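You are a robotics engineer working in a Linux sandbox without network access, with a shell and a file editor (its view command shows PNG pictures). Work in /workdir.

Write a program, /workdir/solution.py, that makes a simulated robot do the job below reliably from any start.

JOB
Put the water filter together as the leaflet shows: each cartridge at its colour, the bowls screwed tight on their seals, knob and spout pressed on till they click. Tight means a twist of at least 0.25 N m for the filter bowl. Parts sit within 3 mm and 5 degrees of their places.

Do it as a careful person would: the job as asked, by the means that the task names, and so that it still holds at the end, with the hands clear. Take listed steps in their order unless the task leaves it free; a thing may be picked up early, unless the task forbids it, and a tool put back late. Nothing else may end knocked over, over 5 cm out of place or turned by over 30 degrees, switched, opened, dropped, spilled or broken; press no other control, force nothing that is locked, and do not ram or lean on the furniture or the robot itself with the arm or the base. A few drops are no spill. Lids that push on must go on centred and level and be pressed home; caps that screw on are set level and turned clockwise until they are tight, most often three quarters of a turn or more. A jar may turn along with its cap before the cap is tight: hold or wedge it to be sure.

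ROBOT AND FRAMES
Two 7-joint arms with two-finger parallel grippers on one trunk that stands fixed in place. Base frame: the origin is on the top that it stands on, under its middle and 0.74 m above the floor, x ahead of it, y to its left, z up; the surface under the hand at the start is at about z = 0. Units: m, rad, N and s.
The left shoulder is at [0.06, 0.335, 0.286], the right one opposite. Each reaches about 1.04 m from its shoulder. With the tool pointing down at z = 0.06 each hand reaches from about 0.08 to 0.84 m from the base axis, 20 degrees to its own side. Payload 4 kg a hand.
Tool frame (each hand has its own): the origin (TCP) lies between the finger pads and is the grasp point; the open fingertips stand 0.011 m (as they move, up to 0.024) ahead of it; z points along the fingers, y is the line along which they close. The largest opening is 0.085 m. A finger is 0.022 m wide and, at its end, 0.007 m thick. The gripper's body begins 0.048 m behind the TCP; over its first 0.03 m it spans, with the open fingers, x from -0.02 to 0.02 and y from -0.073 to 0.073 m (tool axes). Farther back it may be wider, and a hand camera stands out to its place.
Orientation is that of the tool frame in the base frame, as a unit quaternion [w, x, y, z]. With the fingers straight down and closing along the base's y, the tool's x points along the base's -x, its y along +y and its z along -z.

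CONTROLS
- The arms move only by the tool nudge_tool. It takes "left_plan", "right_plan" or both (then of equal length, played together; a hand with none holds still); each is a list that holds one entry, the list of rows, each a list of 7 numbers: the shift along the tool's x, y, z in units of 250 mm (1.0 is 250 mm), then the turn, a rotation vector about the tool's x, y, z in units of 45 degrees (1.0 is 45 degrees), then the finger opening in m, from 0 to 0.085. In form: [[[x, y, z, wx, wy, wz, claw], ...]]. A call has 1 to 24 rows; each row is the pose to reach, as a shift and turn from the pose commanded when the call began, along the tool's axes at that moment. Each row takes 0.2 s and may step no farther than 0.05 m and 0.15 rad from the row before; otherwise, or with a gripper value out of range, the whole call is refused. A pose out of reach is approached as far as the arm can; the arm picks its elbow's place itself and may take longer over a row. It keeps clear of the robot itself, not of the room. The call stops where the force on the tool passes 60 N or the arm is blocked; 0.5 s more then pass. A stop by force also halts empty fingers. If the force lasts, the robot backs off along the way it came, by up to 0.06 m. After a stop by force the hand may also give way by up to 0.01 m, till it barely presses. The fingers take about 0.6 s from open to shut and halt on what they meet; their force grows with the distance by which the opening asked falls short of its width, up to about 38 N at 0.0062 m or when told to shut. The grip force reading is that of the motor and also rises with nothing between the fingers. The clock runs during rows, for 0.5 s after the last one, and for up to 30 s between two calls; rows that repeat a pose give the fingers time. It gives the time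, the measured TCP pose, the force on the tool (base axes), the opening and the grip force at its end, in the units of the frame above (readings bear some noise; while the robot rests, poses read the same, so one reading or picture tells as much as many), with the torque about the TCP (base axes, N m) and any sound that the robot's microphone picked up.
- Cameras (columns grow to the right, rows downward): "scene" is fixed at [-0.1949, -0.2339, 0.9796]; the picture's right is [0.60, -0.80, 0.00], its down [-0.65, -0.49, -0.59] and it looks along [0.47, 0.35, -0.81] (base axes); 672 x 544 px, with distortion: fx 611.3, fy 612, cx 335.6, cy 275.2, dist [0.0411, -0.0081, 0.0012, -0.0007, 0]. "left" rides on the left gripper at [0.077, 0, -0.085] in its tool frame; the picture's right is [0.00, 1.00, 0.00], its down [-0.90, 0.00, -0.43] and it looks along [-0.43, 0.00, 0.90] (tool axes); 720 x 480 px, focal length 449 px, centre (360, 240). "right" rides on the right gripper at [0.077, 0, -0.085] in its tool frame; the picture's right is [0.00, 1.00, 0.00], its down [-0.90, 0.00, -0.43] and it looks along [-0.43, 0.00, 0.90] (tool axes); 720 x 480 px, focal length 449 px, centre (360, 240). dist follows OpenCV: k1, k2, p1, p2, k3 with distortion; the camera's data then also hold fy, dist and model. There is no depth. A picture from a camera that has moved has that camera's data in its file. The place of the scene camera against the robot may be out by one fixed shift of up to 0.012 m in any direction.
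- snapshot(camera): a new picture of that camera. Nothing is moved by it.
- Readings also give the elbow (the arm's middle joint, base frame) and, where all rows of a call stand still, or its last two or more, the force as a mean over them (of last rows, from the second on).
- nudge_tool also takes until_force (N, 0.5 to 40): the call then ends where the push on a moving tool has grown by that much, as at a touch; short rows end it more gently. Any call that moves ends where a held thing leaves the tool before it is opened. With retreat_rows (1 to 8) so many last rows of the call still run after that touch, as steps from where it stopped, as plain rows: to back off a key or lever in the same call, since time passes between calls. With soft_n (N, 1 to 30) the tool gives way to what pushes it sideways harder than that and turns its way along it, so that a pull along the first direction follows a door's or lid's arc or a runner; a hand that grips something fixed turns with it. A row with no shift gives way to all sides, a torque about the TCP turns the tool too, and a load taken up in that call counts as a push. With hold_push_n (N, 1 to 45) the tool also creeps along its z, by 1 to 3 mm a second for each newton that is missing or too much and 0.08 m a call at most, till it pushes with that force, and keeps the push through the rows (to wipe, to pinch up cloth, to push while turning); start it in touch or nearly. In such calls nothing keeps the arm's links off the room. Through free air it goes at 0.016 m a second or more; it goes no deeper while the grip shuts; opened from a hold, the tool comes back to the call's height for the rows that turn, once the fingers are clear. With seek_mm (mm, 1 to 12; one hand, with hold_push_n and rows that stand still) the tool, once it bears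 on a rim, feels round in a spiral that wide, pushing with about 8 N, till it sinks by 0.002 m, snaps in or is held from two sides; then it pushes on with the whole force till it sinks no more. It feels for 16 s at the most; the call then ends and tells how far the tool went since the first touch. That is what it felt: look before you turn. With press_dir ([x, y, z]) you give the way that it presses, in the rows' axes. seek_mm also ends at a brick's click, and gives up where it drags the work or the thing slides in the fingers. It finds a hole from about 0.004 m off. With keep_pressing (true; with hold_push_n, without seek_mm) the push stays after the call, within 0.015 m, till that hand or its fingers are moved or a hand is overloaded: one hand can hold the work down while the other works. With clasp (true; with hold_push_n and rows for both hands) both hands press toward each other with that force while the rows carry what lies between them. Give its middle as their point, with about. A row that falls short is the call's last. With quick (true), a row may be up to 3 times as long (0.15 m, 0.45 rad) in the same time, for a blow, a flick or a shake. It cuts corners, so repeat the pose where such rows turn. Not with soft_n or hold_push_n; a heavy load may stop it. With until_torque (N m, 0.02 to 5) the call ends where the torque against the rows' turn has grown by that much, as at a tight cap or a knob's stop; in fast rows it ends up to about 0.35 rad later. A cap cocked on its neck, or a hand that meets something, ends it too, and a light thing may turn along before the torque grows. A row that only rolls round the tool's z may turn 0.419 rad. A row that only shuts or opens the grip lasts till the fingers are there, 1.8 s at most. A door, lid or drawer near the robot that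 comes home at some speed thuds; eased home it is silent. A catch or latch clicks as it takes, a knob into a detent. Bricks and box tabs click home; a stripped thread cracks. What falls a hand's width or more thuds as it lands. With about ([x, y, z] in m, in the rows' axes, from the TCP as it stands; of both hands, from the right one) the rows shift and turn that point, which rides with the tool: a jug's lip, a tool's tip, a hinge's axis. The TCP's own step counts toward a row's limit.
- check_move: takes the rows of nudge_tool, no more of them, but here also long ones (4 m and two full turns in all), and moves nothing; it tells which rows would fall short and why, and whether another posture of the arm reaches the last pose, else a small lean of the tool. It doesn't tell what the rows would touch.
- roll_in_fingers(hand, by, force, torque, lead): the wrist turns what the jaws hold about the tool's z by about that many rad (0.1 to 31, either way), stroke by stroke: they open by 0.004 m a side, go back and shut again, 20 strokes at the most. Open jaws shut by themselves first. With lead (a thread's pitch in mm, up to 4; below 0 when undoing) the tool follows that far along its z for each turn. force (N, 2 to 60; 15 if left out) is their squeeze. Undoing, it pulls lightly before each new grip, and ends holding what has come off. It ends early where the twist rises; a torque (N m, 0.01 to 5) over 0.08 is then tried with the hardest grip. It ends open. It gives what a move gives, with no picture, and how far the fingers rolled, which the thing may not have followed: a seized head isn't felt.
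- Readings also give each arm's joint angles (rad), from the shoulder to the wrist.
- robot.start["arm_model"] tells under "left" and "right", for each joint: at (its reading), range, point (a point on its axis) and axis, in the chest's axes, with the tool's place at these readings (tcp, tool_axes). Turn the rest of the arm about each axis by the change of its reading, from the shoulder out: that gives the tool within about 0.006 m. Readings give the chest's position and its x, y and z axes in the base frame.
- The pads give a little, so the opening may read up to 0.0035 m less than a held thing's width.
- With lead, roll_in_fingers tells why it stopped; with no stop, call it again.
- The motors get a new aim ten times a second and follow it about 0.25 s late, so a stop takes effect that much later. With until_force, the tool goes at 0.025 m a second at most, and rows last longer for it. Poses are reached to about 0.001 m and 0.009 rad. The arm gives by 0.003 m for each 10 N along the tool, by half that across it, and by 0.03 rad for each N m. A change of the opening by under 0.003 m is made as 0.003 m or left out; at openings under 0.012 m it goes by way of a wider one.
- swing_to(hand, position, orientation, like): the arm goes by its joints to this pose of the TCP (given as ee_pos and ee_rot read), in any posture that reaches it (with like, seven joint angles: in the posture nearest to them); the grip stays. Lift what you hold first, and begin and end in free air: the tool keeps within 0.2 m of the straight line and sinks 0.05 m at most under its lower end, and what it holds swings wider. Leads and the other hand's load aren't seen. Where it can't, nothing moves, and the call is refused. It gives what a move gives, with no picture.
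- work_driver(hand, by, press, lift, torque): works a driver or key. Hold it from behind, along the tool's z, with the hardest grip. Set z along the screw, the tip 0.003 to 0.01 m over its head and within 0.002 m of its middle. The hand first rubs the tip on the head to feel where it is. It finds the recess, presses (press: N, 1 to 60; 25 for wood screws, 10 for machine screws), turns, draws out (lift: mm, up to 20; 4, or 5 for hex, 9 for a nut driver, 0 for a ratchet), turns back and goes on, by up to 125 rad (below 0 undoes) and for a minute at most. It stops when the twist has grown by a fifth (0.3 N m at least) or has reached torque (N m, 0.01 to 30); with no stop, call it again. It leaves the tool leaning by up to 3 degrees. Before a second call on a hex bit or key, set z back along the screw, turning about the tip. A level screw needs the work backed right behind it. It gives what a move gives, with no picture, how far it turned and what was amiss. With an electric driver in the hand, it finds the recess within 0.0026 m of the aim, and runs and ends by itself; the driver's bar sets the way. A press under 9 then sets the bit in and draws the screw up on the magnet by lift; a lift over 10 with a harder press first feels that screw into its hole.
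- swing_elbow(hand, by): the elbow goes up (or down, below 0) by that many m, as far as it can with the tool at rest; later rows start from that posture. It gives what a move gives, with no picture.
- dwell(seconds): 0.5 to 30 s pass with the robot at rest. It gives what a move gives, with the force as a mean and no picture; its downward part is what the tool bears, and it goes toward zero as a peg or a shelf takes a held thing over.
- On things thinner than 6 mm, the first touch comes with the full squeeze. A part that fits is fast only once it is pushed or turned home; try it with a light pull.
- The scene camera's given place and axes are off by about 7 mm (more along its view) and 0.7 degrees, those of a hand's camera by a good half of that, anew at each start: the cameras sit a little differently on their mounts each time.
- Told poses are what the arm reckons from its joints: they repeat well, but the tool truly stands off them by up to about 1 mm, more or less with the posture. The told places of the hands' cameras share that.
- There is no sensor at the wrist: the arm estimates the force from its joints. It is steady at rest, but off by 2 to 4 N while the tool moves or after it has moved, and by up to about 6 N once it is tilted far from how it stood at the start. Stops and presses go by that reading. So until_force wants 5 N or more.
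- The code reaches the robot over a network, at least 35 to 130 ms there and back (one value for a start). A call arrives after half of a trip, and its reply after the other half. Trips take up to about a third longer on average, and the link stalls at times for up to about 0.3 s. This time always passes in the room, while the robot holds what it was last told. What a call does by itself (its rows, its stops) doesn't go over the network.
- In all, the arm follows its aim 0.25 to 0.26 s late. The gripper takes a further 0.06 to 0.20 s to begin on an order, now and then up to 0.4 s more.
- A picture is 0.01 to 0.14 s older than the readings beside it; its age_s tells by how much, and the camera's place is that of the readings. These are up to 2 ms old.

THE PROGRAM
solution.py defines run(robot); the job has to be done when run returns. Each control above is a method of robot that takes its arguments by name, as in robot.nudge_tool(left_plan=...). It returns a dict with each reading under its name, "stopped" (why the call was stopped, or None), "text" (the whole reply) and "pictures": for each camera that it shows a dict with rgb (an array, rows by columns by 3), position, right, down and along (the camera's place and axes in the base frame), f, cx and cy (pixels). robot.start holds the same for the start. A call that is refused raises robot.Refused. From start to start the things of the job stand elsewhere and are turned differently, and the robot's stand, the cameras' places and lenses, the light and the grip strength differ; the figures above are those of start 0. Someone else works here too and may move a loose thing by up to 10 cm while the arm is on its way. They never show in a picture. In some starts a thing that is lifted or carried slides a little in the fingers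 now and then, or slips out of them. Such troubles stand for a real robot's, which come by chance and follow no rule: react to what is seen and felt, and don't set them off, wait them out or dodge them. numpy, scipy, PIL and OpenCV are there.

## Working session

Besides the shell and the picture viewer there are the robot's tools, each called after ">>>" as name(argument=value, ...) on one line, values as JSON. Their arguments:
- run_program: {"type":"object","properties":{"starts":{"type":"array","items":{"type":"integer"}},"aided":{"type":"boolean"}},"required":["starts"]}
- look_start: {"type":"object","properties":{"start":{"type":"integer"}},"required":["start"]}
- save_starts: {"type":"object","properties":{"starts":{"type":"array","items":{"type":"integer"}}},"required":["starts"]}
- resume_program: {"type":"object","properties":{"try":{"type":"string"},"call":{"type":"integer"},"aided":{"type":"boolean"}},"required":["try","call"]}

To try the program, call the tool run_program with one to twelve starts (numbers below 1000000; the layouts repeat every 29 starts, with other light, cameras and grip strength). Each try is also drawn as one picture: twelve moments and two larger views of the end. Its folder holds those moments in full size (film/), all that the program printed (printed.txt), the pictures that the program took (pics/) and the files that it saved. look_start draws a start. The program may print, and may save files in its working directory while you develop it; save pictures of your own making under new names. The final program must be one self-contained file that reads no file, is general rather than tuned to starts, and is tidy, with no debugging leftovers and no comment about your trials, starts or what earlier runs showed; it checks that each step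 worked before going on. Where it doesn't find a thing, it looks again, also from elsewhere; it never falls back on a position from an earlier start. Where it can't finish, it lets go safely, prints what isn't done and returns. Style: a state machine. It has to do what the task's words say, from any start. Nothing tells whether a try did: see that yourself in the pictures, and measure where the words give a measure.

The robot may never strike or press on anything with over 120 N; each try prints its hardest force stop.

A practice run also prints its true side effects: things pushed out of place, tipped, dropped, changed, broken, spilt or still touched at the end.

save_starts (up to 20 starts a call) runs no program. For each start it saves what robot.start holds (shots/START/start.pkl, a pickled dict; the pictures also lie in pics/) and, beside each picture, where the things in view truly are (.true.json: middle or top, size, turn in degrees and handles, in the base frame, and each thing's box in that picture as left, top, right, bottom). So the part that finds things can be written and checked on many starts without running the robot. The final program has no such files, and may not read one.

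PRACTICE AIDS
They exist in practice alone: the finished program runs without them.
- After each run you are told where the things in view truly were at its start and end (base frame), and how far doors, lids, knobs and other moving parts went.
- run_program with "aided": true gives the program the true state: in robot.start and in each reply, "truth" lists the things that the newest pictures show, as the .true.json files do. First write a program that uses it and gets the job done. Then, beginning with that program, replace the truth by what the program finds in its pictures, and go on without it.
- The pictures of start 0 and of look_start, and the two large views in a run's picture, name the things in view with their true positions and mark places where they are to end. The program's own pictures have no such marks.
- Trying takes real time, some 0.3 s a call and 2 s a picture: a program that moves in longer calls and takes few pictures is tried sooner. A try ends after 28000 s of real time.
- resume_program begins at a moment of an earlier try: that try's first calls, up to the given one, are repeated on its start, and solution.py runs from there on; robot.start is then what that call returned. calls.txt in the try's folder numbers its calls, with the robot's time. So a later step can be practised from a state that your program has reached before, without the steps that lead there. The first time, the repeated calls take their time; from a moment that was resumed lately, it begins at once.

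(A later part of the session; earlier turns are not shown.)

View /workdir/view/m.png

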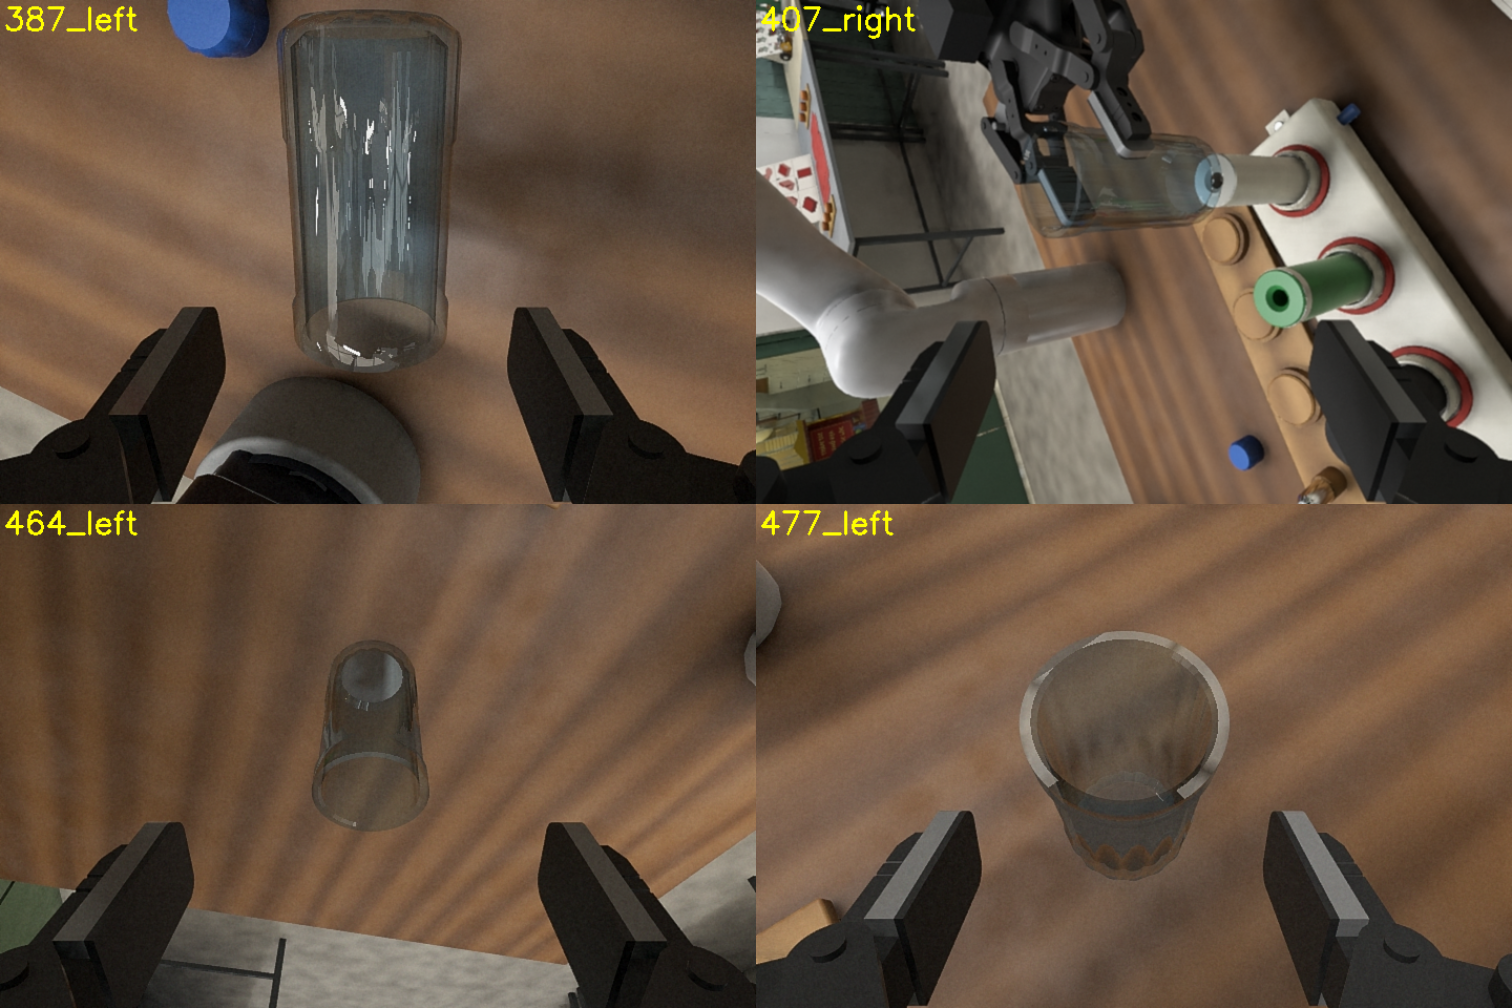

